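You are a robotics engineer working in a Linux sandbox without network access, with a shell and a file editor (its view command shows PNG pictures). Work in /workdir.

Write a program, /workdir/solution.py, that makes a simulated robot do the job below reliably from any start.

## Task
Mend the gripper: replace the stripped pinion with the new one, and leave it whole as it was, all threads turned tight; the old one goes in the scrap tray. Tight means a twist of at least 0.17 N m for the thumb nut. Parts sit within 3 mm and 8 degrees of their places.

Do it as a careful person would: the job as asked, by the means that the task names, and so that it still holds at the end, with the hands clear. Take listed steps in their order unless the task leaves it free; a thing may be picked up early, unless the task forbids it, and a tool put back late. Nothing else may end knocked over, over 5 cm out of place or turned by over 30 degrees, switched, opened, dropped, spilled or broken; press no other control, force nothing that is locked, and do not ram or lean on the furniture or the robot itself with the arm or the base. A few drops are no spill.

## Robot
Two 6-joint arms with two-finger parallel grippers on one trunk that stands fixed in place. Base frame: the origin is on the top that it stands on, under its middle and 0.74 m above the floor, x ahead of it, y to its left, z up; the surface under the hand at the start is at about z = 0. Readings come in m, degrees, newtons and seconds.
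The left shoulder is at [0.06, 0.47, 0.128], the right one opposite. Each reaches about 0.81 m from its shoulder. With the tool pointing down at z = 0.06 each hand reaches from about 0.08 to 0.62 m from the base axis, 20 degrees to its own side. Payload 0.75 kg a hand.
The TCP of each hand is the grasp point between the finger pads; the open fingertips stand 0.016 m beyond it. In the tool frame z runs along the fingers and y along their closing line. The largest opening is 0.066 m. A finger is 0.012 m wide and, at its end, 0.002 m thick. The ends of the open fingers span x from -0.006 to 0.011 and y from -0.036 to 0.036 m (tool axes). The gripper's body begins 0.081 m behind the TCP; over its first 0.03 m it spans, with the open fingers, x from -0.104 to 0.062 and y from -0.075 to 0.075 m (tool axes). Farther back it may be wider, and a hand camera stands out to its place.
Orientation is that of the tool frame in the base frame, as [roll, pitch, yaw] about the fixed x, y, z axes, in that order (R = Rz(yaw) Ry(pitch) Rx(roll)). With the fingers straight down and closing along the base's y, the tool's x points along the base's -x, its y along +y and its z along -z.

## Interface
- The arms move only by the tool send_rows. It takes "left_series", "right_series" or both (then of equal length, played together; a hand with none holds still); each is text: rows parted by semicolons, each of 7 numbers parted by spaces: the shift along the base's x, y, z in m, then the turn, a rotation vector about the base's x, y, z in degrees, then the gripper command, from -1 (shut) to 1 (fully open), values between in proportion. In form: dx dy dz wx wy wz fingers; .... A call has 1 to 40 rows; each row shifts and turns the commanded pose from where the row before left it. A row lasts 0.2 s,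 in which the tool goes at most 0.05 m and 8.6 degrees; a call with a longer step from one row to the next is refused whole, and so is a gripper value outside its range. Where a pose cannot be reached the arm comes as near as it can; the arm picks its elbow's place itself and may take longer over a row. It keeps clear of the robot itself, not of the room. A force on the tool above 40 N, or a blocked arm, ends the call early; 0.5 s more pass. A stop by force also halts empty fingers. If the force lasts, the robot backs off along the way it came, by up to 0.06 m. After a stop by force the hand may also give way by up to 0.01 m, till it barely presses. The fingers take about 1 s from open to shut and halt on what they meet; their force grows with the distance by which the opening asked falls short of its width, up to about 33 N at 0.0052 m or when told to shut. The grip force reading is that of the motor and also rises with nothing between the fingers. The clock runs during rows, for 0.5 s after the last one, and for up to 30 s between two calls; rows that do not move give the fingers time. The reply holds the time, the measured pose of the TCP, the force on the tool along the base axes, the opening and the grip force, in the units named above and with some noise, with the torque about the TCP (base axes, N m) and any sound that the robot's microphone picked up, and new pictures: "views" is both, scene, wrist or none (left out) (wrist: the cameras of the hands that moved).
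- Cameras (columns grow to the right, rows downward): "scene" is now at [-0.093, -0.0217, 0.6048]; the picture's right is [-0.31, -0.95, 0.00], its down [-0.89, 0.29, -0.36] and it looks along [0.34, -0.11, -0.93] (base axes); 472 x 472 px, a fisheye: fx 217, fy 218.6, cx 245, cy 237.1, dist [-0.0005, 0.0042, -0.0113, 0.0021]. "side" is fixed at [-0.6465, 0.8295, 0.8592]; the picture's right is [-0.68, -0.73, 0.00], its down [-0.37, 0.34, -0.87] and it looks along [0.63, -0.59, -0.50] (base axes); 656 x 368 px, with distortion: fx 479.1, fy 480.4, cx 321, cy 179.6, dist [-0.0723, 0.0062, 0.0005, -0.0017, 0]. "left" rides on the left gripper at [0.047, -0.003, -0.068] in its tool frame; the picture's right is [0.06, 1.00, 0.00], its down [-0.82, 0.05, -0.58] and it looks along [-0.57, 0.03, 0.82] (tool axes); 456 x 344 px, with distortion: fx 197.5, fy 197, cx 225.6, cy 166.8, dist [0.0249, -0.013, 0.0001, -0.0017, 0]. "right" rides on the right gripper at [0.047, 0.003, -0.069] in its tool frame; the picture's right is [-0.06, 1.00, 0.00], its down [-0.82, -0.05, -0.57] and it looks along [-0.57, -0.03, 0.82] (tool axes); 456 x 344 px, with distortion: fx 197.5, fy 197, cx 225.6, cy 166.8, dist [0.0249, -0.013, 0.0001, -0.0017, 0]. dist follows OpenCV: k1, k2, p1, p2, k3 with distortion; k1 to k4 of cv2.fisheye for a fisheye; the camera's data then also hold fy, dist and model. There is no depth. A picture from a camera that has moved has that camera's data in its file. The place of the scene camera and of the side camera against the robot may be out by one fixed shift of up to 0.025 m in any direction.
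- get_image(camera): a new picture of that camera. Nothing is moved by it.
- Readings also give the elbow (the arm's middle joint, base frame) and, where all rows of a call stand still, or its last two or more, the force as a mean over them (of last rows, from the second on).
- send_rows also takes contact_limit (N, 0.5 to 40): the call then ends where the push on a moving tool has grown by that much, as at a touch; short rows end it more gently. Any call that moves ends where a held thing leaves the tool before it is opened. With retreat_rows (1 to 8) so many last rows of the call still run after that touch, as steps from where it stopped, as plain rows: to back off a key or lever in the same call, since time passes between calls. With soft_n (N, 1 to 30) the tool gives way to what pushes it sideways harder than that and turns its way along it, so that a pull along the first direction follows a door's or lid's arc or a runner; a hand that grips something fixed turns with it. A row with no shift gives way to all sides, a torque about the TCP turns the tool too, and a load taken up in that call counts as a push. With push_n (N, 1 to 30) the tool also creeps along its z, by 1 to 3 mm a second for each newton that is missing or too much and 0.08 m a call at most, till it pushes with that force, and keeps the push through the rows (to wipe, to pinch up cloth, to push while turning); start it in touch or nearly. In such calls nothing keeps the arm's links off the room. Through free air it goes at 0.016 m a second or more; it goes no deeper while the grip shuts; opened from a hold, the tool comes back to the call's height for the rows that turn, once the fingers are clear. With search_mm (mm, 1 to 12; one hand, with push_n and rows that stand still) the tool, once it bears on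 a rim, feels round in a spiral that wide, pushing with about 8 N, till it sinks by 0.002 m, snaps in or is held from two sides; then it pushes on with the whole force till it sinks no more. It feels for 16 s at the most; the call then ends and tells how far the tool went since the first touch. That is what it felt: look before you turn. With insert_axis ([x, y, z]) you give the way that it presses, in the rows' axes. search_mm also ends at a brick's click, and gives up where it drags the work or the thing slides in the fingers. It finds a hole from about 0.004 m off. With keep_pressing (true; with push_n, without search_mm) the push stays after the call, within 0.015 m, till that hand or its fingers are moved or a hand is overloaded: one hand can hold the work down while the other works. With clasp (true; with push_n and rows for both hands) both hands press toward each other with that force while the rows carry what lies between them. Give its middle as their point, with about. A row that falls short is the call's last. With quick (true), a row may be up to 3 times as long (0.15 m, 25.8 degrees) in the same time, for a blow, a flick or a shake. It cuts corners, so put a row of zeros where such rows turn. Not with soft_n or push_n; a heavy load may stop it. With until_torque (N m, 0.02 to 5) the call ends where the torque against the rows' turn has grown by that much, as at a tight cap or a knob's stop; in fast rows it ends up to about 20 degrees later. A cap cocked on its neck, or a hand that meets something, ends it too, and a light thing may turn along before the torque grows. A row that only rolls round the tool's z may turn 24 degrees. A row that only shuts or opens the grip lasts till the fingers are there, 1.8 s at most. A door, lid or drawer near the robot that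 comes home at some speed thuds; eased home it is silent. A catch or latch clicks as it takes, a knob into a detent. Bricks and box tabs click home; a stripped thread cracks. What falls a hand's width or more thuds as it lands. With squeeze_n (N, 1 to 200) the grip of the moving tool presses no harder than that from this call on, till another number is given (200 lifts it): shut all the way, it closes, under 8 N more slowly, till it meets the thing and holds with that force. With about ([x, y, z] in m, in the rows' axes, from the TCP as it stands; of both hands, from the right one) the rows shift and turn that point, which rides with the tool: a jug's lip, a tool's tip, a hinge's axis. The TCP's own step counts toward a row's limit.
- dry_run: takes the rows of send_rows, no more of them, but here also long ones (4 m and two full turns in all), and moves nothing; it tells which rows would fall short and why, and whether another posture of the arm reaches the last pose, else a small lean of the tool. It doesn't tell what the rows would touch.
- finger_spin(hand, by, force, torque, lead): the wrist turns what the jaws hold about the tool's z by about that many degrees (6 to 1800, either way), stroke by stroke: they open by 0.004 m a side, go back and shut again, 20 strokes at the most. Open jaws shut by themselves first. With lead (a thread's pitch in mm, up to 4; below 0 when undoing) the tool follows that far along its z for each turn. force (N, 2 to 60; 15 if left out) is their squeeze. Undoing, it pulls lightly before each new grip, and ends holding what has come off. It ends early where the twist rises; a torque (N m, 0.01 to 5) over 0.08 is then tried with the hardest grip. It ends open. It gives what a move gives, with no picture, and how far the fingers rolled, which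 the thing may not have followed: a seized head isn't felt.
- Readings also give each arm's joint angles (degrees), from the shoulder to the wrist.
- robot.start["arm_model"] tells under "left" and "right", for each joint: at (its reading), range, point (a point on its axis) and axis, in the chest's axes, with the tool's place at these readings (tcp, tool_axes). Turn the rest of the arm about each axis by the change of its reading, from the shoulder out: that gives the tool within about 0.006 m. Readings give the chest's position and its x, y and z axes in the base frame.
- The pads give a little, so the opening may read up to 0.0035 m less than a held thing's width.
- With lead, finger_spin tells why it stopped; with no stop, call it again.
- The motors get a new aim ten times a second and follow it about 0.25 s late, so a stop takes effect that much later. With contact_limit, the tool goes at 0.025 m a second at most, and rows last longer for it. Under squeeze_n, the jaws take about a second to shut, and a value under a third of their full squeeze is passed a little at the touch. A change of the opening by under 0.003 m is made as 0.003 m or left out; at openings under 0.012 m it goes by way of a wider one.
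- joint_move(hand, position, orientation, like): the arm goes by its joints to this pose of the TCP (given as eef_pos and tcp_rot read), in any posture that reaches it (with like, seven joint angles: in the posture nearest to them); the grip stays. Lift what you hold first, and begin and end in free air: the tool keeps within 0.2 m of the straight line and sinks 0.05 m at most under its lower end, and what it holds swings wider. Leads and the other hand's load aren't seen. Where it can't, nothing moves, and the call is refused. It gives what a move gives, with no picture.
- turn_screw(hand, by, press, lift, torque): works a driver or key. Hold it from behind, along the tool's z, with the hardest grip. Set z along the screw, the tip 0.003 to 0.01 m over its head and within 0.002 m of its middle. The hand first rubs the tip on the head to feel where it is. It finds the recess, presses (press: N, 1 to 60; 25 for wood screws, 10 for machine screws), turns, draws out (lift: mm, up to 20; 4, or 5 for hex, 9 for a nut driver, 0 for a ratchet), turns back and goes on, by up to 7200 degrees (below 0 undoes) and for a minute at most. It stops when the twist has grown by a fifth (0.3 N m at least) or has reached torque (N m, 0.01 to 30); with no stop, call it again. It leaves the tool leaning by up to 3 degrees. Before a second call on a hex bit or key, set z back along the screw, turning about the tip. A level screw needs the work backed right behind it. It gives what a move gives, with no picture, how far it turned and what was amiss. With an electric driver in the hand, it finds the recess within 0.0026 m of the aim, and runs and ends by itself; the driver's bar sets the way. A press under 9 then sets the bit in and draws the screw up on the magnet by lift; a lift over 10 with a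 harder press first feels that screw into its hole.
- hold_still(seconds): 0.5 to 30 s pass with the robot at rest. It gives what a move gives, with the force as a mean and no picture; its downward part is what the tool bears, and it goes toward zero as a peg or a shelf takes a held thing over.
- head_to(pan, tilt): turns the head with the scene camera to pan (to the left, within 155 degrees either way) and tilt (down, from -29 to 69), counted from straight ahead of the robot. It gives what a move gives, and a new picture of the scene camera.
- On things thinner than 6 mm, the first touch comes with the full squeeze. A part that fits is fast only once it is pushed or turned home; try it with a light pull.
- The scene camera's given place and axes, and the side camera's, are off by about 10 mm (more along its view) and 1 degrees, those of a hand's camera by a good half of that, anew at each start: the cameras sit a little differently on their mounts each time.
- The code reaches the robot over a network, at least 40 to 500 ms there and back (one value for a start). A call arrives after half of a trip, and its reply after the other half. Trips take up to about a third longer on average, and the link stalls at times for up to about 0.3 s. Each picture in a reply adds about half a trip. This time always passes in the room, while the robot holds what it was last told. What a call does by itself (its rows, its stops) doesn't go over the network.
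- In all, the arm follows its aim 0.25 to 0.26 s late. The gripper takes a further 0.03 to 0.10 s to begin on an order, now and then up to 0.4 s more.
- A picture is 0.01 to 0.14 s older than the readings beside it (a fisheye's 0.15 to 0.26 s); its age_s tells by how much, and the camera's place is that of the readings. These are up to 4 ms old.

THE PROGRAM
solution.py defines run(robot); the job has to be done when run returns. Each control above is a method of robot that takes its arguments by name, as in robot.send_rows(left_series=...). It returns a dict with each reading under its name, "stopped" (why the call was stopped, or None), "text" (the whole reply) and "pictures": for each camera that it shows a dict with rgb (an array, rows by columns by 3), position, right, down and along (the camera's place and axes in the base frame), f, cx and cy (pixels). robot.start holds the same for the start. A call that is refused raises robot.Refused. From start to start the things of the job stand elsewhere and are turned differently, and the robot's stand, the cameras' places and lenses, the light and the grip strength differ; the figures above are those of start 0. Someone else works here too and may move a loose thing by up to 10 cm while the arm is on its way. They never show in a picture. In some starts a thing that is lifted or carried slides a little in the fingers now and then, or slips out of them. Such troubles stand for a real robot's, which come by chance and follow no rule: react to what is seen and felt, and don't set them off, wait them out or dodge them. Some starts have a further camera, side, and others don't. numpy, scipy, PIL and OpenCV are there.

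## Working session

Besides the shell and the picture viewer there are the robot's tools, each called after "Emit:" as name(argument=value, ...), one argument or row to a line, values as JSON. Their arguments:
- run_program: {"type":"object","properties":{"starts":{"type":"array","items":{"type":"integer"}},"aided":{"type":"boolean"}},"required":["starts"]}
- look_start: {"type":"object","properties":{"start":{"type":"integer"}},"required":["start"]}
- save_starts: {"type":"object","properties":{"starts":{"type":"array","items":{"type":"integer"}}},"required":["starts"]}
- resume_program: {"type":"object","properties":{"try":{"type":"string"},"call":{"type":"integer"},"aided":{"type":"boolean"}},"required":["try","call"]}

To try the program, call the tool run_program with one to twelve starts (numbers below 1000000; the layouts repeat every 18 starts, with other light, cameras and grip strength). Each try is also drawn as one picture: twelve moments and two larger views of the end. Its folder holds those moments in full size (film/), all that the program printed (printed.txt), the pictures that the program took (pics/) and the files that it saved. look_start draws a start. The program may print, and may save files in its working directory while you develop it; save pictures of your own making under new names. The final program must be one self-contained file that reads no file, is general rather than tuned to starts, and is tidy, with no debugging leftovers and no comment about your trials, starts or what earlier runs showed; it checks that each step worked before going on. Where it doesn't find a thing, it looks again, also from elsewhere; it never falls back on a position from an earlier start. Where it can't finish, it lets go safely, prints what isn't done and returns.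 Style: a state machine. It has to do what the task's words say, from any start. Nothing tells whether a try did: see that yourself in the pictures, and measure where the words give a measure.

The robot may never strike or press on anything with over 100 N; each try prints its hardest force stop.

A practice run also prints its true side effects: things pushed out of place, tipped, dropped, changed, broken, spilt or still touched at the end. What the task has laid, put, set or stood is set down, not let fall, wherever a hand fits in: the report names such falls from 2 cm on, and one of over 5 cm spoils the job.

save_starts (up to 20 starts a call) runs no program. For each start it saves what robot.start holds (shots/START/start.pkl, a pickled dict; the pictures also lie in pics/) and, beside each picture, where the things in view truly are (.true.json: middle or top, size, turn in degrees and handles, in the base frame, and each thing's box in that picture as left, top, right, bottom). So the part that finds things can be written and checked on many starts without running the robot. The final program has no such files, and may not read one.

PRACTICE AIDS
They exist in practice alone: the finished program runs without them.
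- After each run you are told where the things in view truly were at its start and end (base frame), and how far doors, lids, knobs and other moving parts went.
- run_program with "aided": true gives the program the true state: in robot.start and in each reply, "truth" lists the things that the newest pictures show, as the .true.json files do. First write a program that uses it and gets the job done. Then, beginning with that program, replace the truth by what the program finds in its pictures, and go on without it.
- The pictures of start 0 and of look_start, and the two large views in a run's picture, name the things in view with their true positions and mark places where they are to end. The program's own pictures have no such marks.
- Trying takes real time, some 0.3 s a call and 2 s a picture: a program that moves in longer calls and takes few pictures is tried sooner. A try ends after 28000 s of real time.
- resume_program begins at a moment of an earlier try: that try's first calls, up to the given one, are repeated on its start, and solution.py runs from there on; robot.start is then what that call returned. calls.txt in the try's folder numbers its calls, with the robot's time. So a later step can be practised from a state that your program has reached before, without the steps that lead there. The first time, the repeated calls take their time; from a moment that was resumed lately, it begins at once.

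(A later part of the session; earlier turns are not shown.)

```bash
cd /workdir; cat src/40_bench.py src/50_eyes.py
```

```text
# ---------------------------------------------------------------- what stands where

DARK, WHITE, BLUE = (-0.33, -0.33, -0.33), (0.4, 0.35, 0.25), (-1, 0, 1)
RED, YELLOW = (1, -1, 0), (0.6, 0.4, -1)
TRAY_FLOOR = 4.0


class Thing:
    """A loose thing: how it looks, and where it was last seen."""

    def __init__(self, name, shape, size, tint):
        self.name, self.shape, self.tint = name, shape, tint
        self.size = np.array(size, float)
        self.round = size[0] == size[1]
        self.pose = None

    @property
    def middle(self):
        return apply(self.pose, self.size[2] / 2 * Z)


class Part(Thing):
    """A part of the gripper: how it is held, and how it goes on its pin."""

    def __init__(self, name, shape, size, tint, seat, pin_top, width, tips, ahead=2.0, spins=24):
        super().__init__(name, shape, size, tint)
        self.seat, self.pin_top = pose(seat), pin_top
        self.width = width      # across the faces that the fingers take
        self.tips = tips        # height of the fingertips over its underside
        self.ahead = ahead      # where it lies along the tool's x
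        self.spins = spins      # in how many evenly spaced directions it may go on
        self.where = "seat"     # or "loose", "hand", "tray", "lost"
        self.rise = 0.0         # how far above its seat it sits on the pin
        self.hold = None        # its pose in the tool's frame

    @property
    def opening(self):
        return self.width + 14

    @property
    def on_pin(self):
        return shifted(self.seat, self.rise * Z)

    def grip(self, yaw, lean=0.0):
        """The tool's pose on the part, in the part's frame."""
        height = self.tips + 4 + 6 * abs(np.sin(np.radians(lean)))
        return pose(height * Z, rot(yaw * Z) @ rot(lean * Y) @ DOWN) @ pose((-self.ahead, 0, 4 - TIP))


def tilt(matrix, axis=Z):
    """By how many degrees the pose's z leans from the axis."""
    return np.degrees(np.arccos(np.clip(matrix[:3, 2] @ axis, -1, 1)))


def heading(matrix):
    return np.degrees(np.arctan2(matrix[1, 0], matrix[0, 0]))


def block(where, x0, x1, y0, y1, z0, z1):
    low, high = np.array([(x0, y0, z0), (x1, y1, z1)], float)
    return inv(where @ pose((low + high) / 2)), (high - low) / 2


def box_distance(points, half):
    """The least distance of the points from a box about the origin; below zero inside it."""
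    beyond = abs(points) - half
    return (np.linalg.norm(np.maximum(beyond, 0), axis=1) + np.minimum(beyond.max(axis=1), 0)).min()


class Bench:
    """The table and the things on it."""

    def __init__(self):
        nut, pinion = nut_shape(), pinion_shape()
        self.nuts = [Part(name, nut, (25, 25, 20), DARK, (x, 0, 114), STUD_TOP, 25, 6, ahead=0.7)
                     for name, x in (("far thumb nut", STUD_X), ("near thumb nut", -STUD_X))]
        self.plate = Part("bridge plate", plate_shape(), (98, 39.8, 8), BLUE, (0, 0, 106), STUD_TOP, 39.8, 1,
                          ahead=3.0, spins=1)
        self.bush = Part("bush", bush_shape(), (20, 20, 11.4), YELLOW, (0, 0, 94), SHAFT_TOP, 20, 1.5)
        self.old, self.new = (Part(name, pinion, (32, 32, 20), tint, (0, 0, DECK), SHAFT_TOP, 17.9, 10, spins=TEETH)
                              for name, tint in (("stripped pinion", YELLOW), ("new pinion", WHITE)))
        self.new.where = "lost"
        self.parts = [*self.nuts, self.plate, self.bush, self.old, self.new]
        self.tray = Thing("scrap tray", tray_shape(), (130, 100, 32), RED)
        self.bare_fixture = fixture_shape()
        self.fixture = self.leaflet = None

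    def assembly(self):
        """The fixture with the parts that are on it."""
        shape = Shape().add(self.bare_fixture)
        for part in self.parts:
            if part.where == "seat":
                shape.add(part.shape, part.on_pin)
        return shape

    def place_of(self, part):
        return self.fixture @ part.on_pin if part.where == "seat" else part.pose

    @staticmethod
    def beneath(part, other):
        """Whether the part is one that the other rests on when both are in their seats."""
        return other is not None and part.where == "seat" and part.seat[2, 3] < other.seat[2, 3] \
            and other.where in ("seat", "hand")

    def blocks(self, without=None):
        """Boxes round all that the hand must keep off."""
        blocks = [block(pose(axes=rot(-13 * Y)), -24, 24, -24, 24, 0, 700), block(np.eye(4), -48, 48, -48, 48, 0, 45),
                  block(self.fixture, -46, 46, -85, 85, 0, DECK), block(self.fixture, -64, 64, -74, 74, 0, 8)]
        for side in (1, -1):
            half = self.fixture @ pose(axes=rot((90 - 90 * side) * Z))
            blocks += [block(half, *box) for box in ((-16, 16, 54, 81, DECK, 90), (-10, 10, 57, 81, 90, 122),
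                                                     (-10, 10, 57, 75, 122, JAW_TOP), (29, 43, -6, 6, DECK, 106),
                                                     (33, 39, -3, 3, 106, STUD_TOP))]
            blocks.append(block(pose((60, 470 * side, 0)), -200, 105, -105, 105, 0, 130))
            if self.tray.pose is not None:
                half = self.tray.pose @ pose(axes=rot((90 - 90 * side) * Z))
                blocks += [block(half, 59, 68, -53, 53, 0, 33), block(half, -68, 68, 44, 53, 0, 33)]
        if self.leaflet is not None:
            blocks.append(block(self.leaflet @ pose(axes=rot(36 * Y)), -8, 200, -225, 225, 0, 340))
        for part in self.parts:
            if part is not without and part.where in ("seat", "loose", "tray") and not self.beneath(part, without):
                x, y = part.size[:2] / 2 * (0.85 if part.round else 1)
                where = self.place_of(part)
                blocks.append(block(where, -x, x, -y, y, 0, part.size[2]))
        return blocks

    def crowding(self, tools, gap, without=None):
        """For each pose of the tool, a cost that grows as the hand nears things; infinite where it can't be."""
        blocks, costs = self.blocks(without), np.zeros(len(tools))
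        for points, wanted in ((skin(finger_corners(gap), 4.0), 10.0), (BODY, 24.0)):
            middle = points.mean(axis=0)
            extent = np.linalg.norm(points - middle, axis=1).max()
            for index, tool in enumerate(tools):
                gaps = [apply(tool, points)[:, 2].min() if points is BODY else wanted]
                for inward, half in blocks:
                    if box_distance(apply(inward @ tool, [middle]), half) < extent + wanted:
                        gaps.append(box_distance(apply(inward @ tool, points), half))
                gaps = np.array(gaps)
                costs[index] += np.inf if gaps.min() < -2.5 else 30 * np.sum(np.maximum(1 - gaps / wanted, 0) ** 2)
        return costs


# ---------------------------------------------------------------- seeing

class Eyes:
    """Keeps the bench's picture of things, and the hands' poses, in line with what the cameras show."""

    def __init__(self, robot, bench):
        self.robot, self.bench = robot, bench
        self.scene = None                   # the newest picture of the head's camera
        self.scene_shift = np.zeros(3)      # by how much that camera's given place is out

    def overview(self, pan=0):
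        self.scene = View(self.robot.head_to(pan=pan, tilt=69)["pictures"]["scene"])

    def scene_chart(self, height=0.0):
        camera = shifted(self.scene.given, self.scene_shift)
        return Chart(self.scene, camera, height, self.fixture_screen(camera, 6))

    def fixture_screen(self, camera, margin):
        if self.bench.fixture is None:
            return []
        return [(self.bench.assembly(), inv(camera) @ self.bench.fixture, margin)]

    def find_fixture(self):
        """Find the fixture in the overview by its blue plate; tells whether it was seen."""
        shape, seen_from, fits = self.bench.assembly(), inv(self.scene.given), []
        for _, place, direction in self.scene_chart(114).blobs(BLUE, 60, 4):
            guess = seen_from @ pose((*place, 0), rot(((direction + 90) % 180 - 90) * Z))
            fits.append(fit_shape(self.scene, shape, guess, seen_from @ pose((*place, 90)), (1, 1, 6, 20, 20, 20),
                                  reaches=(4, 3, 2, 1.5)))
        best = max(fits, key=lambda fit: fit.support, default=None)
        if best is None or best.support < 0.38:
            return False
        found = self.scene.given @ best.pose
        middle = apply(found, 90 * Z)
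        self.bench.fixture = pose((*middle[:2], 0), rot(heading(found) * Z))
        self.scene_shift = (90 - middle[2]) * Z
        return True

    def find_tray(self):
        for strength, place, direction in self.scene_chart(20).blobs(RED, 130, 1):
            if strength > 0.4:
                self.bench.tray.pose = pose((*place, 0), rot(direction * Z))
                return True
        return False

    def find_leaflet(self):
        self.bench.leaflet = self.scene_chart().leaflet()

    def bare_table(self, chart):
        """Leave out of the chart what the leaflet covers."""
        if self.bench.leaflet is not None:
            x, y = np.moveaxis((CELLS - self.bench.leaflet[:2, 3]) @ self.bench.leaflet[:2, :2], -1, 0)
            chart.seen &= (x < -6) | (abs(y) > LEAFLET_WIDTH / 2 + 12 + 0.4 * x)
        chart.seen &= CELLS[..., 0] > -30
        return chart

    def hints(self, part):
        """Places in the overview that look like the part."""
        chart = self.bare_table(self.scene_chart(part.size[2] / 2))
        return [place for strength, place, _ in chart.blobs(part.tint, part.size[1] + 14, 5)
                if strength > 0.06 and not self.taken(place, part)]

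    def taken(self, place, part):
        return any(other is not part and other.where in ("loose", "tray")
                   and np.linalg.norm(other.middle[:2] - place) < 14 for other in self.bench.parts)

    def hand_screens(self, hand):
        held = [(part.shape, inv(hand.mount) @ part.hold, 2.0) for part in self.bench.parts if part.where == "hand"]
        return hand.screens() + held

    def track(self, hand, view, far_off=False):
        """Correct the hand's pose by how its camera sees the fixture; tells whether it was seen."""
        shape, screens = self.bench.assembly(), self.hand_screens(hand)
        guess, best = inv(hand.camera) @ self.bench.fixture, Fit(None)
        trials = [((0, 0, 0), 8), ((0, 0, 0), 24)]
        if far_off:
            trials += [(shift, 24) for radius in (30, 55) for shift in circle(0, 0, 0, radius, radius // 5)]
        for shift, reach in trials:
            moved = guess @ pose(shift)
            fit = fit_shape(view, shape, moved, inv(hand.mount), [3] * 3 + [12] * 3, screens,
                            (4, 3, 2, 1.5) if reach == 8 else (8, 6, 4, 3, 2, 1.5),
                            slide_shape(view, shape, moved, screens, reach))
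            best = max(best, fit, key=lambda fit: fit.support * (fit.count > 120))
            if best.support > 0.5:
                break
        if best.support > 0.38:
            hand.correct(self.bench.fixture @ inv(best.pose) @ inv(hand.mount))
        return best.support > 0.38

    def anchor(self, hand):
        """Let the hand's own readings say where the fixture stands, rather than the head's camera."""
        shift = -hand.error[:3, 3] * (1, 1, 0)
        hand.error = shifted(hand.error, shift)
        self.bench.fixture = shifted(self.bench.fixture, shift)
        self.scene_shift = self.scene_shift + shift

    def match(self, hand, view, thing, guess, sigma, reach, screens):
        """Fit a thing near its guessed pose; gives the fit and the pose that it means."""
        seen_from = inv(hand.camera)
        frame = seen_from @ pose(apply(guess, thing.size[2] / 2 * Z))
        start = slide_shape(view, thing.shape, seen_from @ guess, screens, reach) if reach else None
        fit = fit_shape(view, thing.shape, seen_from @ guess, frame, sigma, screens, start=start)
        return fit, hand.camera @ fit.pose

    def see_again(self, hand, view, thing, reach=12):
        """Look for a loose thing close to where it was; tells whether it is there."""
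        screens = self.hand_screens(hand) + self.fixture_screen(hand.camera, 1.5)
        fit, found = self.match(hand, view, thing, thing.pose, (3, 3, 8, 12, 12, 4), reach, screens)
        if fit.support > 0.45 and fit.count > 40:
            thing.pose = found
            return True
        return False

    def spot(self, hand, view, part):
        """Look for a loose part anywhere in the picture; tells whether it is there."""
        screens = self.hand_screens(hand) + self.fixture_screen(hand.camera, 2.5)
        chart = self.bare_table(Chart(view, hand.camera, part.size[2] / 2, screens))
        best = 0.5, None
        for _, place, direction in chart.blobs(part.tint, part.size[1] + 14, 4):
            if self.taken(place, part) or np.linalg.norm(place - hand.camera[:2, 3]) > 260:
                continue
            for guess in self.ways_to_lie(part, place, direction):
                fit, found = self.match(hand, view, part, guess, (6, 6, 10, 12, 12, 4), 6, screens)
                if fit.support > best[0] and fit.count > 60:
                    best = fit.support, found
                if best[0] > 0.72:
                    break
        if best[1] is not None:
            part.pose, part.where = best[1], "loose"
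        return best[1] is not None

    @staticmethod
    def ways_to_lie(part, place, direction):
        if not part.round and part.pose is not None:
            direction += 180 * round((heading(part.pose) - direction) / 180)
        spins = (0, 9, 17) if part.spins == TEETH else (0,)
        for lean in (np.zeros(3), *circle(0, 0, 0, 28, 8)):
            for spin in spins:
                height = part.size[2] / 2 + part.size[1] / 2 * np.sin(np.radians(np.linalg.norm(lean)))
                yield pose((*place, height), rot(lean) @ rot((direction + spin) * Z)) @ pose(-part.size[2] / 2 * Z)

    def see_on_pin(self, hand, view, part):
        """Measure how high a part sits on its pin; tells whether it is there."""
        others = Shape().add(self.bench.bare_fixture)
        screens = self.hand_screens(hand) + [(others, inv(hand.camera) @ self.bench.fixture, -0.3)]
        fits = [self.match(hand, view, part, shifted(self.bench.fixture @ part.on_pin, up * Z),
                           (1, 1, 3, 0.3, 0.3, 3), 0, screens) for up in (0, -2.5, 2.5)]
        fit, found = max(fits, key=lambda pair: pair[0].support)
        if fit.support > 0.4:
            part.rise = found[2, 3] - part.seat[2, 3]
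        return fit.support > 0.4

    def see_hold(self, hand, view, part):
        """Measure how a part lies between the fingers; tells whether it was seen there."""
        seen_from, screens = inv(hand.mount), hand.screens()
        frame = seen_from @ pose(apply(part.hold, part.size[2] / 2 * Z))
        guess, spin = seen_from @ part.hold, 6 if part.round else 1
        fits = [fit_shape(view, part.shape, guess, frame, (0.7, 3, spin, 2.5, 0.5, 2.5), screens, (3, 2, 1.5, 1.5))]
        if fits[0].support < 0.6:
            fits.append(fit_shape(view, part.shape, guess, frame, (1, 10, spin, 6, 0.7, 6), screens,
                                  start=slide_shape(view, part.shape, guess, screens, 16)))
        best = max(fits, key=lambda fit: fit.support)
        if best.support > 0.4:
            part.hold = hand.mount @ best.pose
        return best.support > 0.4
```

```bash
cd /workdir; cat src/60_job.py
```

```text
# ---------------------------------------------------------------- the job

TRANSIT = 205.0         # height of the TCP at which hand and load pass over the fixture
TIGHT = 0.26            # N m to which the nuts are turned
THREAD = 6.4            # height over its seat at which a nut meets the thread
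YAWS = np.arange(-180, 180, 10)


def at_height(matrix, height):
    return shifted(matrix, (height - matrix[2, 3]) * Z)


def distance(a, b):
    """Between two poses, along the table."""
    return np.linalg.norm(a[:2, 3] - b[:2, 3])


class Job:
    """The state machine. Each state is a method that does one step and returns the next state."""

    def __init__(self, robot):
        self.robot, self.bench = robot, Bench()
        self.eyes = Eyes(robot, self.bench)
        self.hands = [Hand(robot, side) for side in ("right", "left")]
        self.hand = None        # the hand at work; the other one keeps out of its way
        bench = self.bench
        self.plan = [*[(part, "loose") for part in (*bench.nuts, bench.plate, bench.bush)], (bench.old, "tray"),
                     *[(part, "seat") for part in (bench.new, bench.bush, bench.plate, *bench.nuts)]]
        self.setbacks = 0       # troubles in the present step

    @property
    def part(self):
        return self.plan[0][0]

    @property
    def goal(self):
        return self.plan[0][1]

    def run(self):
        state = self.survey
        while state:
            try:
                state = state()
            except (Trouble, self.robot.Refused) as trouble:
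                print(f"{state.__name__}: {trouble}")
                self.setbacks += 1
                state = None

    # ------------------------------------------------------------ moving about

    def rest(self, hand):
        if hand.tool[2, 3] < TRANSIT - 10:
            hand.move(at_height(hand.tool, TRANSIT), 15)
        hand.move(pose((250, np.sign(hand.shoulder[1]) * 430, 280), DOWN), 35)

    def travel(self, hand, goal):
        """Up, across and down, once the other hand has made way."""
        if self.hand not in (None, hand):
            self.rest(self.hand)
        self.hand = hand
        if distance(hand.tool, goal) > 20 or np.linalg.norm(difference(hand.tool, goal)[3:]) > 12:
            if hand.tool[2, 3] < TRANSIT - 10:
                hand.move(at_height(hand.tool, TRANSIT), 15)
            hand.move(at_height(goal, max(TRANSIT, goal[2, 3])), 30)
        if abs(hand.tool[2, 3] - goal[2, 3]) > 10 or distance(hand.tool, goal) > 3:
            hand.move(goal, 15)

    def nearest_hand(self, place):
        return min(self.hands, key=lambda hand: np.linalg.norm(hand.shoulder[:2] - place[:2]) - 70 * (hand is self.hand))

    def look(self):
        """A picture by the working hand, whose pose is put right by it if the fixture is near."""
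        view = self.hand.look()
        if distance(self.hand.tool, self.bench.fixture) < 170:
            self.eyes.track(self.hand, view)
        return view

    def look_at_fixture(self):
        view = self.hand.look()
        if not self.eyes.track(self.hand, view, far_off=True):
            raise Trouble("the fixture isn't seen")
        return view

    def best(self, hand, tools, costs, gap, part):
        """The index of the cheapest pose that the hand can take, and its cost; None if there is none."""
        costs = costs + self.bench.crowding(tools, gap, part)
        costs += [abs(heading(tool @ pose(axes=DOWN))) / 30 + 0.1 * tilt(tool, -Z) for tool in tools]
        for index in np.argsort(costs):
            if np.isfinite(costs[index]) and hand.reaches(tools[index]):
                return index, costs[index]
        return None, np.inf

    # ------------------------------------------------------------ states: getting to know the bench

    def survey(self):
        for hand in self.hands:
            hand.sync()
            self.rest(hand)
            hand.open_to(66)
            if not hand.find_mount(hand.look()):
                raise Trouble(f"the {hand.side} fingers aren't seen")
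        for pan in (0, 25, -25):
            self.eyes.overview(pan)
            if self.eyes.find_fixture():
                return self.register
        raise Trouble("the fixture isn't seen")

    def register(self):
        self.travel(self.hands[0], self.bench.fixture @ pose((-25, 0, TRANSIT + 5), DOWN))
        self.look_at_fixture()
        self.eyes.anchor(self.hand)
        self.eyes.find_leaflet()
        if not self.eyes.find_tray():
            raise Trouble("the scrap tray isn't seen")
        self.search(self.bench.new)
        return self.choose

    def search(self, part):
        """Find a loose part: where it last was, where the overview hints, in the fixture's shadow, then all over."""
        last = None if part.pose is None else part.middle[:2]
        for place in self.places_to_look(part, last):
            hand = self.nearest_hand(place)
            vantage = pose((place[0] + 5, place[1], TRANSIT - 25), DOWN)
            if hand.stretch(vantage) > 120 or self.bench.crowding([vantage], 66)[0] > 25:
                continue
            self.travel(hand, vantage)
            hand.open_to(66)
            view = self.look()
            if (part.where == "loose" and self.eyes.see_again(hand, view, part, 24)) or self.eyes.spot(hand, view, part):
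                return
        raise Trouble(f"the {part.name} isn't found")

    def places_to_look(self, part, last):
        if last is not None:
            yield last
            self.eyes.overview()
        fixture = self.bench.fixture[:2, 3]
        hints = self.eyes.hints(part)
        yield from hints[:2]
        yield fixture + (110, 40)
        yield from hints[2:]
        grid = [np.array((x, y), float) for x in (70, 180, 290, 400) for y in range(-320, 321, 160)]
        yield from sorted(grid, key=lambda place: np.linalg.norm(place - (fixture if last is None else last)))

    # ------------------------------------------------------------ states: taking a part

    def choose(self):
        if not self.plan:
            return self.finish
        return self.take_off if self.part.where == "seat" else self.pick_up

    def step_done(self):
        self.plan.pop(0)
        self.setbacks = 0
        return self.choose

    def choose_grip(self, part, hands):
        """The hand, and its pose in the part's frame."""
        where, best = self.bench.place_of(part), (np.inf, None, None)
        yaws = YAWS - heading(where) if part.round else (0, 180)
        for leans in ((0,), (-10, 10, -20, 20, -30, 30)) if part.where == "loose" else ((0,),):
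            grips = [part.grip(yaw, lean) for lean in leans for yaw in yaws]
            costs = np.repeat([0.4 * abs(lean) + 12 * bool(lean) for lean in leans], len(yaws))
            costs = costs + [0.2 * abs(tilt(where @ grip @ pose(axes=rot(90 * X))) - 90) for grip in grips]
            for hand in hands:
                index, cost = self.best(hand, [where @ grip for grip in grips], costs, part.opening, part)
                cost += 3 * (hand is not self.hand) + max(hand.stretch(where @ grips[0]) + 60, 0) / 6
                if cost < best[0]:
                    best = cost, hand, grips[index]
            if best[0] < 20:
                break
        if best[1] is None:
            raise Trouble(f"no hand can get at the {part.name}")
        return best[1:]

    def take_off(self):
        """Grip a part that is on the fixture."""
        part = self.part
        hand, grip = self.choose_grip(part, self.hands[:1])
        goal = self.bench.place_of(part) @ grip
        self.travel(hand, at_height(goal, max(goal[2, 3] + 35, 170)))
        hand.open_to(part.opening)
        self.look_at_fixture()
        for above in (18, 0):
            hand.move(shifted(goal, above * Z), 6)
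            self.look_at_fixture()
        if part in self.bench.nuts:
            return self.unscrew
        hand.settle(goal)
        self.shut_on(part)
        return self.lift

    def shut_on(self, part):
        """Shut the fingers, which centre the part between them, and check that they hold it."""
        hand, where = self.hand, self.bench.place_of(part)
        hand.shut()
        if not -3.8 < hand.gap - part.width < 1.5:
            raise Trouble(f"the fingers are {hand.gap:.0f} mm apart on the {part.name}")
        hold = inv(hand.tool) @ where
        up = unit(hold[:3, 2] * (1, 0, 1))
        along = unit(np.cross(Y, up)) * np.sign(hold[:3, 0] @ np.cross(Y, up)) if not part.round else hold[:3, 0]
        across = unit(np.cross(up, along))
        part.hold = pose(hold[:3, 3] * (1, 0, 1), np.c_[np.cross(across, up), across, up])

    def regrip_nut(self, nut, yaw):
        """Let go of a nut on its stud, swing the hand round to that heading, and take it anew."""
        hand = self.hand
        hand.ease()
        hand.open_to(nut.width + 9)
        hand.roll(yaw - self.stroke_heading())
        if not self.eyes.see_on_pin(hand, self.look_at_fixture(), nut):
            raise Trouble(f"the {nut.name} isn't on its stud")
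        hand.settle(self.bench.place_of(nut) @ nut.grip(yaw - heading(self.bench.fixture)), 0.9)
        self.shut_on(nut)

    def stroke_middle(self):
        """The heading of the hand half way through a stroke: as straight as the wrist's range lets it be."""
        reach = self.hand.tool[:2, 3] - self.hand.shoulder[:2]
        azimuth = np.degrees(np.arctan2(reach[1], reach[0]))
        return np.clip(0, azimuth - 68, azimuth + 68)

    def stroke_heading(self):
        middle = self.stroke_middle()
        return middle + (heading(self.hand.tool @ pose(axes=DOWN)) - middle + 180) % 360 - 180

    def unscrew(self):
        hand, nut = self.hand, self.part
        for _ in range(26):
            self.regrip_nut(nut, self.stroke_middle() - 90)
            hand.roll(180)
            if nut.rise > THREAD - 1.0 and hand.feel(10 * Z, lag=5.0, step=3.4) > 5.5:
                return self.lift
        raise Trouble(f"the {nut.name} doesn't come off")

    def pick_up(self):
        """Grip a loose part, looking at it anew at each stage of the way down."""
        part = self.part
        self.search(part)
        hand, grip = self.choose_grip(part, self.hands)
        self.travel(hand, shifted(part.pose @ grip, 90 * Z))
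        for rise, back in ((90, 0), (25, 20), (0, 18), (0, 0)):
            if rise < 90:
                hand.open_to(part.opening)
                hand.move(shifted(part.pose @ grip @ pose(-back * Z), rise * Z), 8 if rise else 5)
            was, seen_so = part.pose, inv(hand.camera) @ part.pose
            view = self.look()
            part.pose = hand.camera @ seen_so
            if not self.eyes.see_again(hand, view, part, 24 if rise == 90 else 12) or distance(was, part.pose) > 25:
                return self.pick_up
        hand.settle(part.pose @ grip, 0.9)
        self.shut_on(part)
        return self.lift

    def lift(self):
        hand, part = self.hand, self.part
        height = part.pin_top - apply(hand.tool, part.hold[:3, 3])[2] + 6 if part.where == "seat" else 9
        part.where = "hand"
        if hand.feel(height * Z, lag=7, step=6) < height - 7:
            raise Trouble(f"the {part.name} is stuck")
        hand.move(shifted(hand.tool, 20 * Z), 6)
        self.check_hold(self.look())
        return {"loose": self.park, "tray": self.scrap, "seat": self.fit}[self.goal]

    def check_hold(self, view):
        if self.hand.gap < self.part.width - 4.5 or not self.eyes.see_hold(self.hand, view, self.part):
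            raise Trouble(f"the {self.part.name} isn't held as it should be")

    # ------------------------------------------------------------ states: putting a part down

    def upright(self, part, place, yaws):
        """The part's pose at this place, standing, in the direction that suits the hand best; None if none does."""
        poses = [pose(place, rot(yaw * Z)) for yaw in yaws]
        index, _ = self.best(self.hand, [where @ inv(part.hold) for where in poses], 0, part.opening, part)
        return None if index is None else poses[index]

    def free_spot(self, part):
        """A pose on the bare table, near the fixture, with room for the part and the hand."""
        self.eyes.overview()
        room = self.eyes.scene_chart().free_room()
        for other in self.bench.parts:
            if other.where == "loose":
                room = np.minimum(room, np.linalg.norm(CELLS - other.middle[:2], axis=2) - other.size[0] / 2)
        from_shoulder = np.linalg.norm(CELLS - self.hand.shoulder[:2], axis=2)
        wanted = part.size[0] / 2 + 45
        cost = (np.linalg.norm(CELLS - self.bench.fixture[:2, 3], axis=2) + 25 * np.maximum(wanted - room, 0)
                + 3 * np.maximum(abs(from_shoulder - 350) - 100, 0) + 6 * np.maximum(110 - CELLS[..., 0], 0))
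        cost[room < wanted - 22] = np.inf
        for _ in range(40):
            place = CELLS[np.unravel_index(cost.argmin(), cost.shape)]
            where = self.upright(part, (*place, 0), YAWS[::3]) if np.isfinite(cost.min()) else None
            if where is not None and self.bench.crowding([where @ inv(part.hold)], part.opening, part)[0] < 4:
                return where
            cost[np.linalg.norm(CELLS - place, axis=2) < 25] = np.inf
        raise Trouble(f"there is no room for the {part.name}")

    def set_down(self, where):
        """Lower the held part till it stands, let go of it, and see it standing."""
        hand, part = self.hand, self.part
        self.travel(hand, shifted(where @ inv(part.hold), 45 * Z))
        self.check_hold(self.look())
        hand.move(shifted(where @ inv(part.hold), 14 * Z), 6)
        if hand.feel(-36 * Z) > 32:
            raise Trouble(f"nothing takes the weight of the {part.name}")
        part.pose, part.where = hand.tool @ part.hold, "loose"
        self.let_go(25)
        if not self.eyes.see_again(hand, self.look(), part):
            part.where = "lost"
            raise Trouble(f"the {part.name} isn't where it was put")

    def let_go(self, rise):
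        self.hand.ease()
        self.hand.open_to(self.part.opening - 2)
        self.hand.move(shifted(self.hand.tool, rise * Z), 5)

    def park(self):
        self.hand.move(at_height(self.hand.tool, TRANSIT), 12)
        self.set_down(self.free_spot(self.part))
        return self.step_done if self.goal == "loose" else self.choose

    def scrap(self):
        hand, part, tray = self.hand, self.part, self.bench.tray
        hand.move(at_height(hand.tool, TRANSIT), 12)
        for _ in range(4):
            self.eyes.overview()
            if not self.eyes.find_tray():
                continue
            where = self.upright(part, apply(tray.pose, TRAY_FLOOR * Z), YAWS)
            if where is None:
                raise Trouble("the hand can't get into the scrap tray")
            self.travel(hand, shifted(where @ inv(part.hold), 80 * Z))
            if self.eyes.see_again(hand, self.look(), tray, 30):
                self.set_down(pose(apply(tray.pose, TRAY_FLOOR * Z), where[:3, :3]))
                part.where = "tray"
                return self.step_done
        raise Trouble("the scrap tray isn't seen")

    def fit(self):
        """Put the held part on its pin and lower it as far as it goes."""
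        hand, part, fixture = self.hand, self.part, self.bench.fixture
        nut = part in self.bench.nuts
        rest = THREAD if nut else 0.0
        seat = self.upright(part, apply(fixture, part.seat[:3, 3]),
                            heading(fixture) + np.arange(part.spins) * 360 / part.spins)
        if seat is None or tilt(part.hold, -Z) > 9:
            return self.park
        self.travel(hand, at_height(seat @ inv(part.hold), TRANSIT - 15))
        for attempt in range(6):
            for above in (14, 3):
                self.check_hold(self.look_at_fixture())
                hand.move(at_height(seat, part.pin_top + above) @ inv(part.hold), 5)
            self.check_hold(self.look_at_fixture())
            hand.settle(at_height(seat, part.pin_top + 3) @ inv(part.hold), 0.5, part.hold[:3, 3])
            hand.feel(-(apply(hand.tool, part.hold[:3, 3])[2] - seat[2, 3] - rest + 8) * Z)
            self.check_hold(self.look_at_fixture())
            part.rise = apply(hand.tool, part.hold[:3, 3])[2] - seat[2, 3]
            if part.rise < rest + 1.8:
                part.where = "seat"
                return self.screw if nut else self.release
            hand.feel((part.pin_top + 5 - seat[2, 3] - part.rise) * Z, lag=7, step=6)
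        raise Trouble(f"the {part.name} doesn't go on")

    def release(self):
        hand, part = self.hand, self.part
        self.let_go(22)
        if not self.eyes.see_on_pin(hand, self.look_at_fixture(), part) or part.rise > 1.5:
            raise Trouble(f"the {part.name} isn't in its seat")
        part.rise = 0.0
        hand.move(at_height(hand.tool, TRANSIT), 10)
        return self.step_done

    def screw(self):
        """Run a nut down by half turns till it meets the plate."""
        hand, nut = self.hand, self.part
        hand.roll(self.stroke_middle() + 90 - self.stroke_heading())
        frictions = []
        for _ in range(30):
            step = 15 if nut.rise < 1.5 else 45
            for _ in range(180 // step):
                hand.roll(-step)
                frictions.append(hand.twist())
                self.friction = min(np.median(frictions), 0.1)
                if hand.twist() > self.friction + 0.09:
                    return self.tighten
            self.regrip_nut(nut, self.stroke_middle() + 90)
            hand.feel(-1.5 * Z)
        raise Trouble(f"the {nut.name} doesn't run down")

    def tighten(self):
        hand, nut = self.hand, self.part
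        for _ in range(3):
            self.regrip_nut(nut, self.stroke_middle() + 30)
            if nut.rise > 1.2:
                raise Trouble(f"the {nut.name} binds above its seat")
            for _ in range(25):
                hand.roll(-3)
                if hand.twist() > self.friction + TIGHT:
                    return self.release
        raise Trouble(f"the {nut.name} doesn't get tight")

    def finish(self):
        self.rest(self.hand)


def run(robot):
    Job(robot).run()
```

```bash
cd /workdir; cat dev/log.py dev/lg.sh dev/ov.py dev/build.sh dev/lay.py dev/lib.py; ls runs; ls runs/016_start7
```

```text
# ---- dev logging
import pickle, time, traceback, functools
np.set_printoptions(precision=2, suppress=True, linewidth=200)
LOG = []
LOGF = open('log.txt', 'w')
NCALL = [0]
def note(*a):
    print(*a, file=LOGF, flush=True)
def _look2(self):
    reply = self.robot.get_image(camera=self.side)
    v = View(reply["pictures"][self.side])
    B = JOB[0].bench if JOB else None
    v.rec = dict(picture=reply["pictures"][self.side], side=self.side, reading=self.reading.copy(), error=self.error.copy(), mount=self.mount.copy(), gap=self.gap, truth=reply.get('truth'), t=self.reply['t'], fits=[], n=len(LOG), tag=STATE[0],
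                 bench=None if B is None else dict(fixture=B.fixture, leaflet=B.leaflet, tray=B.tray.pose, parts=[(p.where, p.pose, p.rise, p.hold) for p in B.parts]))
    LOG.append(v.rec)
    note('  look', len(LOG)-1, self.side, 't', self.reply['t'])
    if reply.get('truth'):
        note('    truth', [(t['name'][:9], [round(1000*c) for c in t['centre']], t.get('yaw'), t.get('tilt')) for t in reply['truth'] if 'centre' in t and t['name'].split()[-1] in ('nut', 'pinion', 'plate', 'bush', 'spacer')])
    return v
Hand.look = _look2
_take = Hand.take
def _take2(self, reply):
    _take(self, reply)
    s = self.side
    note('    t %.1f' % reply['t'], s[0], 'p', self.tool[:3, 3].round(1), 'r', turn_of(self.tool[:3, :3] @ DOWN.T).round(1), 'gap %.1f' % self.gap, 'gf', reply[s + '_grip_force'], 'F', reply[s + '_wrist_force'], 'tw %.2f' % self.twist(), 'q5', reply[s + '_joint angles'][6], (reply['stopped'] or '')[:150])
    extra = [l for l in reply['text'].split('\n') if not l.startswith(('t:', 'left_', 'right_', 'chest', 'head pan')) and 'joints allow' not in l and l.strip() and not l.startswith('stopped')]
    if extra: note('      TEXT', ' | '.join(extra))
Hand.take = _take2
def dump():
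    pickle.dump(LOG, open('log.pkl', 'wb'))
JOB, STATE = [], ['']
_fit_shape = fit_shape
FITS = []
def fit_shape(view, shape, *a, **k):
    f = _fit_shape(view, shape, *a, **k); FITS.append(f); return f
def _wrap_eye(name):
    f = getattr(Eyes, name)
    def g(self, hand, view, *a, **k):
        FITS.clear(); t0 = time.process_time()
        r = f(self, hand, view, *a, **k)
        part = a[0] if a and isinstance(a[0], Thing) else None
        sup = [(round(x.support, 2), x.count) for x in sorted(FITS, key=lambda x: -x.support)[:3]]
        if name == 'track': info = ('err', hand.error[:3, 3], turn_of(hand.error)); T = self.bench.fixture
        elif name == 'see_hold': info = ('hold', part.hold[:3, 3], turn_of(part.hold @ pose(axes=DOWN))); T = hand.tool @ part.hold
        elif name == 'see_on_pin': info = ('rise %.2f' % part.rise,); T = self.bench.fixture @ part.on_pin
        else: info = ('at', part.pose[:3, 3], 'tilt %.1f yaw %.1f' % (tilt(part.pose), heading(part.pose))) if part.pose is not None else (); T = part.pose
        note('   ', name, part.name if part else '', r, str(sup).replace('np.float64', ''), len(FITS), *info, '%.1fs' % (time.process_time() - t0))
        if T is not None: view.rec['fits'].append((name, part.name if part else 'fixture', r, inv(hand.camera) @ T))
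        view.rec['tool'] = hand.tool
        return r
    setattr(Eyes, name, g)
for _n in ('track', 'see_again', 'spot', 'see_on_pin', 'see_hold'): _wrap_eye(_n)
_overview = Eyes.overview
def _overview2(self, pan=0):
    pic = self.robot.head_to(pan=pan, tilt=69)["pictures"]["scene"]; self.scene = View(pic)
    LOG.append(dict(picture=pic, n=len(LOG), side='scene', tag=STATE[0], shift=self.scene_shift, fits=[])); note('  look', len(LOG)-1, 'scene')
Eyes.overview = _overview2
def _snapshot(job):
    B = job.bench
    return dict(t=max(h.reply['t'] for h in job.hands), state=STATE[0], hands=[dict(error=h.error, lead=h.lead.copy(), bias=h.bias.copy(), grip=h.grip, aim=h.aim, mount=h.mount) for h in job.hands],
                hand=None if job.hand is None else job.hands.index(job.hand), plan=[(B.parts.index(p), g) for p, g in job.plan], fixture=B.fixture, leaflet=B.leaflet, tray=B.tray.pose, shift=job.eyes.scene_shift,
                parts=[{k: v for k, v in vars(p).items() if k in ('where', 'pose', 'rise', 'hold')} for p in B.parts], extra={k: v for k, v in vars(job).items() if k in ('friction',)}, calls=NCALL[0])
SNAPS = []
def _wrap_state(name):
    f = getattr(Job, name)
    @functools.wraps(f)
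    def g(self):
        STATE[0] = name; SNAPS.append(_snapshot(self))
        note('STATE', len(SNAPS)-1, name, self.plan[0][0].name if self.plan else '', self.plan[0][1] if self.plan else '', 't', SNAPS[-1]['t'], 'calls', NCALL[0])
        try: return f(self)
        except Exception as e:
            note('TROUBLE', name, repr(e)); raise
    setattr(Job, name, g)
for _n in 'survey register take_off unscrew pick_up lift park scrap fit release screw tighten finish recover give_up inspect find turn_over mesh'.split():
    if hasattr(Job, _n): _wrap_state(_n)
class _Counting:
    def __init__(s, robot): s._r = robot
    def __getattr__(s, k):
        v = getattr(s._r, k)
        if k in ('start', 'Refused'): return v
        def g(**kw): NCALL[0] += 1; return v(**kw)
        return g
RESUME = None
def run(robot):
    t0 = time.time()
    try:
        job = Job(_Counting(robot)); JOB.append(job)
        if RESUME:
            s = pickle.load(open(f'/workdir/runs/{RESUME[0]}/snaps.pkl', 'rb'))[RESUME[1]]; B = job.bench
            for h, d in zip(job.hands, s['hands']): vars(h).update(d)
            for p, d in zip(B.parts, s['parts']): vars(p).update(d)
            job.hand = None if s['hand'] is None else job.hands[s['hand']]; job.plan = [(B.parts[i], g) for i, g in s['plan']]
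            B.fixture, B.leaflet, B.tray.pose, job.eyes.scene_shift = s['fixture'], s['leaflet'], s['tray'], s['shift']; vars(job).update(s['extra'])
            NCALL[0] += s['calls']; job.eyes.overview()
            job.survey = getattr(job, RESUME[2] if len(RESUME) > 2 else s['state'])
        job.run()
        print('left', len(job.plan), 'looks', len(LOG), 'calls', NCALL[0], 'real %.0f' % (time.time() - t0), 'cpu %.0f' % time.process_time())
    except Exception:
        note(traceback.format_exc()); print(traceback.format_exc()[-700:])
    finally:
        dump(); pickle.dump(SNAPS, open('snaps.pkl', 'wb'))
#!/bin/bash
# lg.sh RUN [pattern to drop]: condensed log
grep -v "^    t \|^  look\|truth" /workdir/runs/$1*/log.txt | cut -c1-${2:-170}
"""ov.py RUN cols scale half idx...: crops round the fingertips with the logged fits drawn (half=0: whole picture)"""
exec(open('/workdir/dev/lib.py').read())
def bench_of(rec):
    B=Bench(); b=rec['bench']; B.fixture,B.leaflet,B.tray.pose=b['fixture'],b['leaflet'],b['tray']
    for p,(w,P,r,h) in zip(B.parts,b['parts']): p.where,p.pose,p.rise,p.hold=w,P,r,h
    return B
class FakeHand(Hand):
    def __init__(s,rec): s.reading,s.error,s.mount,s.gap,s.side=rec['reading'],rec['error'].copy(),rec['mount'],rec['gap'],rec['side']
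def picture(rec,sc,half,extra=(),gamma=.6,logged=True):
    v=View(rec['picture']); im=(255*(v.rgb[...,::-1]/255.)**gamma).astype(np.uint8)
    im=cv2.resize(im,None,fx=sc,fy=sc,interpolation=cv2.INTER_CUBIC if sc>1 else cv2.INTER_AREA); items=list(extra)
    if rec['side']!='scene':
        B=bench_of(rec); names={p.name:p.shape for p in [*B.parts,B.tray]}
        if logged: items+=[(B.bare_fixture if n=='fixture' else names[n],T,(0,255,0) if ok else (0,0,255)) for f,n,ok,T in rec['fits'] if n!='fixture' or logged>1]
    for shape,T,col in items:
        keep=visible(v,shape,T,screens_of(rec) if rec['side']!='scene' else [])
        for p in v.project(shape.contour(T)[0][keep]): cv2.circle(im,tuple(((p+.5)*sc).astype(int)),0 if sc<3 else 1,col,-1)
    if half and rec['side']!='scene':
        c=((v.project(apply(inv(rec['mount']),[(0,0,18)]))[0])*sc).astype(int); h=int(half*sc)
        im=cv2.copyMakeBorder(im,h,h,h,h,0)[c[1]:c[1]+2*h,c[0]:c[0]+2*h]
    if rec['side']!='scene': im=im[::-1,::-1].copy()
    cv2.putText(im,str(rec['n'])+' '+rec.get('tag',''),(4,14),0,0.5,(0,255,255),1); return im
if __name__=='__main__':
    L=load(sys.argv[1]); idx=[]
    for a in sys.argv[5:]: idx+=list(range(len(L)))[slice(*[int(x) if x else None for x in a.split(':')])] if ':' in a else [int(a)]
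    grid([picture(L[i],float(sys.argv[3]),int(sys.argv[4])) for i in idx],int(sys.argv[2]))
#!/bin/bash
# build.sh [extra files]: concatenates src and the extra files into solution.py
cd /workdir; cat src/*.py "$@" > solution.py; python3 -m py_compile solution.py
import json,glob,numpy as np,cv2
def things(st):
    T={}
    for f in glob.glob(f'/workdir/shots/{st}/pics/*.true.json'):
        for t in json.load(open(f))['things']:
            if 'centre' in t: T[t['name']]=t
            elif 'top' in t and t['name'] not in T: T[t['name']]=dict(t,centre=t['top'],tilt=0)
    return T
if __name__=='__main__':
    ims=[]
    for st in range(18):
        T=things(st); im=np.full((300,400,3),255,np.uint8)
        P=lambda x,y:(int(200-y*400),int(270-x*400))
        def box(c,s,yaw,col):
            a=np.radians(yaw); R=np.array([[np.cos(a),-np.sin(a)],[np.sin(a),np.cos(a)]])
            cv2.polylines(im,[np.array([P(*(np.array(c[:2])+R@np.array([i*s[0]/2,j*s[1]/2]))) for i,j in((1,1),(1,-1),(-1,-1),(-1,1))])],True,col,1)
        for sg in (1,-1): cv2.circle(im,P(.06,sg*.47),int(.56*400),(200,200,200))
        cv2.circle(im,P(0,0),16,(0,0,0))
        c=T['bridge plate']['centre']; box(c,(.127,.169),0,(255,0,0))
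        for n,col in (('scrap tray',(0,0,255)),('leaflet',(0,150,0)),('new pinion',(0,0,0))):
            if n in T: box(T[n]['centre'],T[n]['size'],T[n]['yaw'],col)
        cv2.putText(im,str(st),(5,20),0,.7,(0,0,0),2); cv2.rectangle(im,(0,0),(399,299),(0,0,0)); ims.append(im)
        print(st,c[:2],[(T[n]['centre'][:2],T[n]['yaw'],T[n]['tilt']) if n in T else None for n in ('new pinion','scrap tray','leaflet')],[k for k in T if k not in('new pinion','scrap tray','leaflet','bridge plate','thumb nut','stripped pinion')])
    cv2.imwrite('/tmp/m.png',np.vstack([np.hstack(ims[i:i+4] + [np.full((300,400,3),255,np.uint8)]*(4-len(ims[i:i+4]))) for i in range(0,18,4)]))
import sys,glob,pickle,os
sys.path.insert(0,'/workdir/dev')
for f in sorted(glob.glob('/workdir/src/*.py')): exec(compile(open(f).read(),f,'exec'))
from lv import load,grid,show
from models0 import draw
from bundle import bundle
np.set_printoptions(precision=2,suppress=True,linewidth=200)
def toolof(r): return pose(r['reading'][:3,3]+r['error'][:3,3], r['error'][:3,:3]@r['reading'][:3,:3])
def screens_of(r): return [(fingers_bulk(r['gap']),inv(r['mount']),1.0)]
def crop_at(im,v,T,sc,half=45,pt=(0,0,10)):
    u=v.project(apply(T,[pt]))[0]; c=((v.size-1-u)*sc).astype(int); h=int(half*sc)
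    im=cv2.copyMakeBorder(im,h,h,h,h,cv2.BORDER_CONSTANT); c=np.clip(c,0,v.size*sc).astype(int)
    return im[c[1]:c[1]+2*h,c[0]:c[0]+2*h]
002_start0
003_start13
003_start7
004_start14
004_start6
005_start14
005_start2
005_start6
005_start8
006_start13
007_start13
008_start13
009_start7
010_start7
011_start7
012_start7
013_start7
015_start13
015_start7
016_start0
016_start13
016_start16
016_start5
016_start7
016_start9
calls.txt
film
film.png
log.pkl
log.txt
pics
printed.txt
snaps.pkl
solution.py
```

```bash
cd /workdir; for s in 7 0 5; do echo "=== $s"; dev/lg.sh 016_start$s 220 | tail -22; done
```

```text
=== 7
    see_again far thumb nut True [((0.75), 130)] 1 at [ 266.29 -111.94   -0.75] tilt 1.4 yaw 89.7 0.0s
STATE 32 lift far thumb nut seat t 1390.2 calls 694
    see_hold far thumb nut True [((0.78), 93)] 1 hold [ 1.34  0.02 23.9 ] [  0.21  -0.42 -89.46] 0.0s
STATE 33 fit far thumb nut seat t 1396.2 calls 698
    track  True [((0.79), 1053)] 1 err [ 1.55  0.83 -1.4 ] [-0.01 -0.5   1.23] 0.1s
    see_hold far thumb nut True [((0.78), 92)] 1 hold [ 1.18  0.   24.2 ] [ -0.02  -0.46 -89.51] 0.0s
    track  True [((0.79), 929)] 1 err [ 1.59  0.75 -1.39] [ 0.04 -0.5   1.24] 0.1s
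    see_hold far thumb nut True [((0.76), 90)] 1 hold [ 1.71  0.06 23.73] [ -0.73   0.05 -89.41] 0.0s
    track  True [((0.78), 899)] 1 err [ 1.51  0.81 -1.44] [-0.03 -0.49  1.25] 0.1s
    see_hold far thumb nut True [((0.81), 96)] 1 hold [ 1.75  0.07 23.76] [ -1.06   0.11 -89.25] 0.0s
    track  True [((0.79), 899)] 1 err [ 1.54  0.84 -1.47] [-0.07 -0.45  1.32] 0.1s
    see_hold far thumb nut True [((0.83), 99)] 1 hold [ 1.71  0.09 23.79] [ -1.04  -0.03 -89.19] 0.0s
    track  True [((0.78), 906)] 1 err [ 1.34  0.92 -1.41] [-0.01 -0.5   1.31] 0.1s
    see_hold far thumb nut True [((0.84), 100)] 1 hold [ 1.7   0.14 23.81] [ -1.11  -0.04 -89.14] 0.0s
    track  True [((0.77), 902)] 1 err [ 1.47  0.67 -1.37] [ 0.06 -0.41  1.23] 0.1s
    see_hold far thumb nut True [((0.71), 85)] 1 hold [ 1.74  0.13 23.79] [ -1.21  -0.09 -89.06] 0.0s
    track  True [((0.77), 900)] 1 err [ 1.5   0.79 -1.56] [ 0.03 -0.54  1.3 ] 0.1s
    see_hold far thumb nut True [((0.77), 92)] 1 hold [ 1.71  0.18 23.7 ] [ -1.23  -0.29 -88.95] 0.0s
    track  True [((0.78), 867)] 1 err [ 1.5   0.7  -1.56] [-0.04 -0.58  1.25] 0.1s
    see_hold far thumb nut True [((0.85), 99)] 1 hold [ 1.78  0.14 23.65] [ -1.52  -0.28 -88.78] 0.0s
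STATE 34 screw far thumb nut seat t 1483.5 calls 742
TROUBLE screw Trouble('the right arm was stopped: stopped in row 6 (right hand): the held thing left the tool; the commanded pose is now the measured one')
=== 0
    track  True [((0.63), 784)] 1 err [0.05 0.39 0.09] [0.75 0.74 1.82] 0.1s
    see_on_pin bridge plate True [((0.88), 238), ((0.88), 238), ((0.88), 238)] 3 rise 0.17 0.0s
STATE 31 pick_up far thumb nut seat t 1165.7 calls 682
    see_again far thumb nut True [((1.0), 148)] 1 at [ 233.06 -240.17    1.37] tilt 5.2 yaw 89.8 0.0s
    see_again far thumb nut True [((0.9), 154)] 1 at [ 231.63 -239.94    1.45] tilt 3.2 yaw 90.0 0.0s
    see_again far thumb nut True [((0.8), 139)] 1 at [ 231.12 -240.12    0.45] tilt 2.6 yaw 90.0 0.0s
    see_again far thumb nut True [((0.89), 154)] 1 at [ 230.53 -240.21    0.34] tilt 0.9 yaw 90.0 0.0s
    see_again far thumb nut True [((0.85), 148)] 1 at [ 230.04 -240.47    0.49] tilt 0.5 yaw 90.0 0.0s
STATE 32 lift far thumb nut seat t 1188.8 calls 699
    see_hold far thumb nut True [((0.77), 96)] 1 hold [ 0.01  0.1  20.94] [  0.15  -0.07 -89.92] 0.0s
STATE 33 fit far thumb nut seat t 1194.1 calls 703
    track  True [((0.74), 955)] 1 err [0.66 1.55 0.64] [0.33 1.27 1.64] 0.1s
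    see_hold far thumb nut True [((0.82), 102)] 1 hold [ 0.02  0.08 21.  ] [ -0.15   0.06 -89.9 ] 0.0s
    track  True [((0.76), 910)] 1 err [0.41 1.65 0.15] [0.19 1.19 1.48] 0.1s
    see_hold far thumb nut True [((0.86), 107)] 1 hold [ 0.25  0.14 20.8 ] [ -0.79   0.13 -89.65] 0.0s
    track  True [((0.75), 867)] 1 err [0.64 1.96 0.29] [0.2  1.2  1.44] 0.1s
    see_hold far thumb nut True [((0.85), 105)] 1 hold [ 0.21  0.18 20.84] [ -0.88  -0.02 -89.54] 0.0s
    track  True [((0.73), 784)] 1 err [0.15 1.93 0.32] [0.11 1.17 1.43] 0.1s
    see_hold far thumb nut True [((0.84), 104)] 1 hold [ 0.22  0.18 20.87] [ -0.98   0.12 -89.57] 0.0s
STATE 34 screw far thumb nut seat t 1224.9 calls 722
      TEXT stops so far: 1, the hardest at 49 N
TROUBLE screw Trouble('the right arm was stopped: stopped in row 3 (right hand): the force on the tool passed its limit at 49 N (the readings are from after the stop); the commanded pose is now the measured one')
=== 5
    track  True [((0.73), 1124)] 1 err [ 0.37 -0.16 -0.21] [ 0.38 -0.84  1.35] 0.2s
    see_on_pin far thumb nut True [((0.7), 123), ((0.69), 122), ((0.68), 120)] 3 rise -0.30 0.1s
STATE 38 pick_up near thumb nut seat t 1547.7 calls 844
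    see_again near thumb nut True [((0.99), 148)] 1 at [ 257.29 -355.61    0.22] tilt 5.7 yaw 89.6 0.0s
    see_again near thumb nut True [((0.89), 155)] 1 at [ 257.16 -357.1    -3.57] tilt 2.6 yaw 90.0 0.0s
    see_again near thumb nut True [((0.81), 142)] 1 at [ 256.12 -357.71   -2.21] tilt 1.5 yaw 90.3 0.0s
    see_again near thumb nut True [((0.88), 155)] 1 at [ 255.9  -357.98   -1.16] tilt 1.7 yaw 90.3 0.0s
    see_again near thumb nut True [((0.76), 133)] 1 at [ 254.96 -358.47   -0.5 ] tilt 0.4 yaw 90.3 0.0s
STATE 39 lift near thumb nut seat t 1577.1 calls 864
    see_hold near thumb nut True [((0.72), 87)] 1 hold [-1.36  0.03 22.45] [  1.02  -1.03 -79.6 ] 0.0s
STATE 40 fit near thumb nut seat t 1582.4 calls 868
    track  True [((0.65), 881)] 1 err [-0.45  0.26  0.22] [ 0.25 -1.23  1.32] 0.1s
    see_hold near thumb nut True [((0.69), 82)] 1 hold [-1.45 -0.06 22.64] [  0.64  -0.85 -79.77] 0.0s
    track  True [((0.65), 811)] 1 err [-0.3   0.14 -0.01] [ 0.43 -1.22  1.38] 0.1s
    see_hold near thumb nut True [((0.71), 84)] 1 hold [-0.98  0.   22.12] [  0.3   -0.57 -79.79] 0.0s
    track  True [((0.61), 724)] 1 err [-0.39  0.22 -0.03] [ 0.34 -1.35  1.44] 0.1s
    see_hold near thumb nut True [((0.72), 86)] 1 hold [-0.71  0.06 21.83] [  0.04  -0.49 -79.83] 0.0s
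    track  True [((0.64), 648)] 1 err [-0.29  0.19 -0.26] [ 0.34 -1.19  1.43] 0.1s
    see_hold near thumb nut True [((0.81), 97)] 1 hold [-0.8   0.09 21.72] [  0.52  -1.25 -79.98] 0.0s
STATE 41 screw near thumb nut seat t 1624.8 calls 892
      TEXT stops so far: 1, the hardest at 59 N
TROUBLE screw Trouble('the right arm was stopped: stopped in row 9 (right hand): the force on the tool passed its limit at 59 N (the readings are from after the stop); the commanded pose is now the measured one')
```

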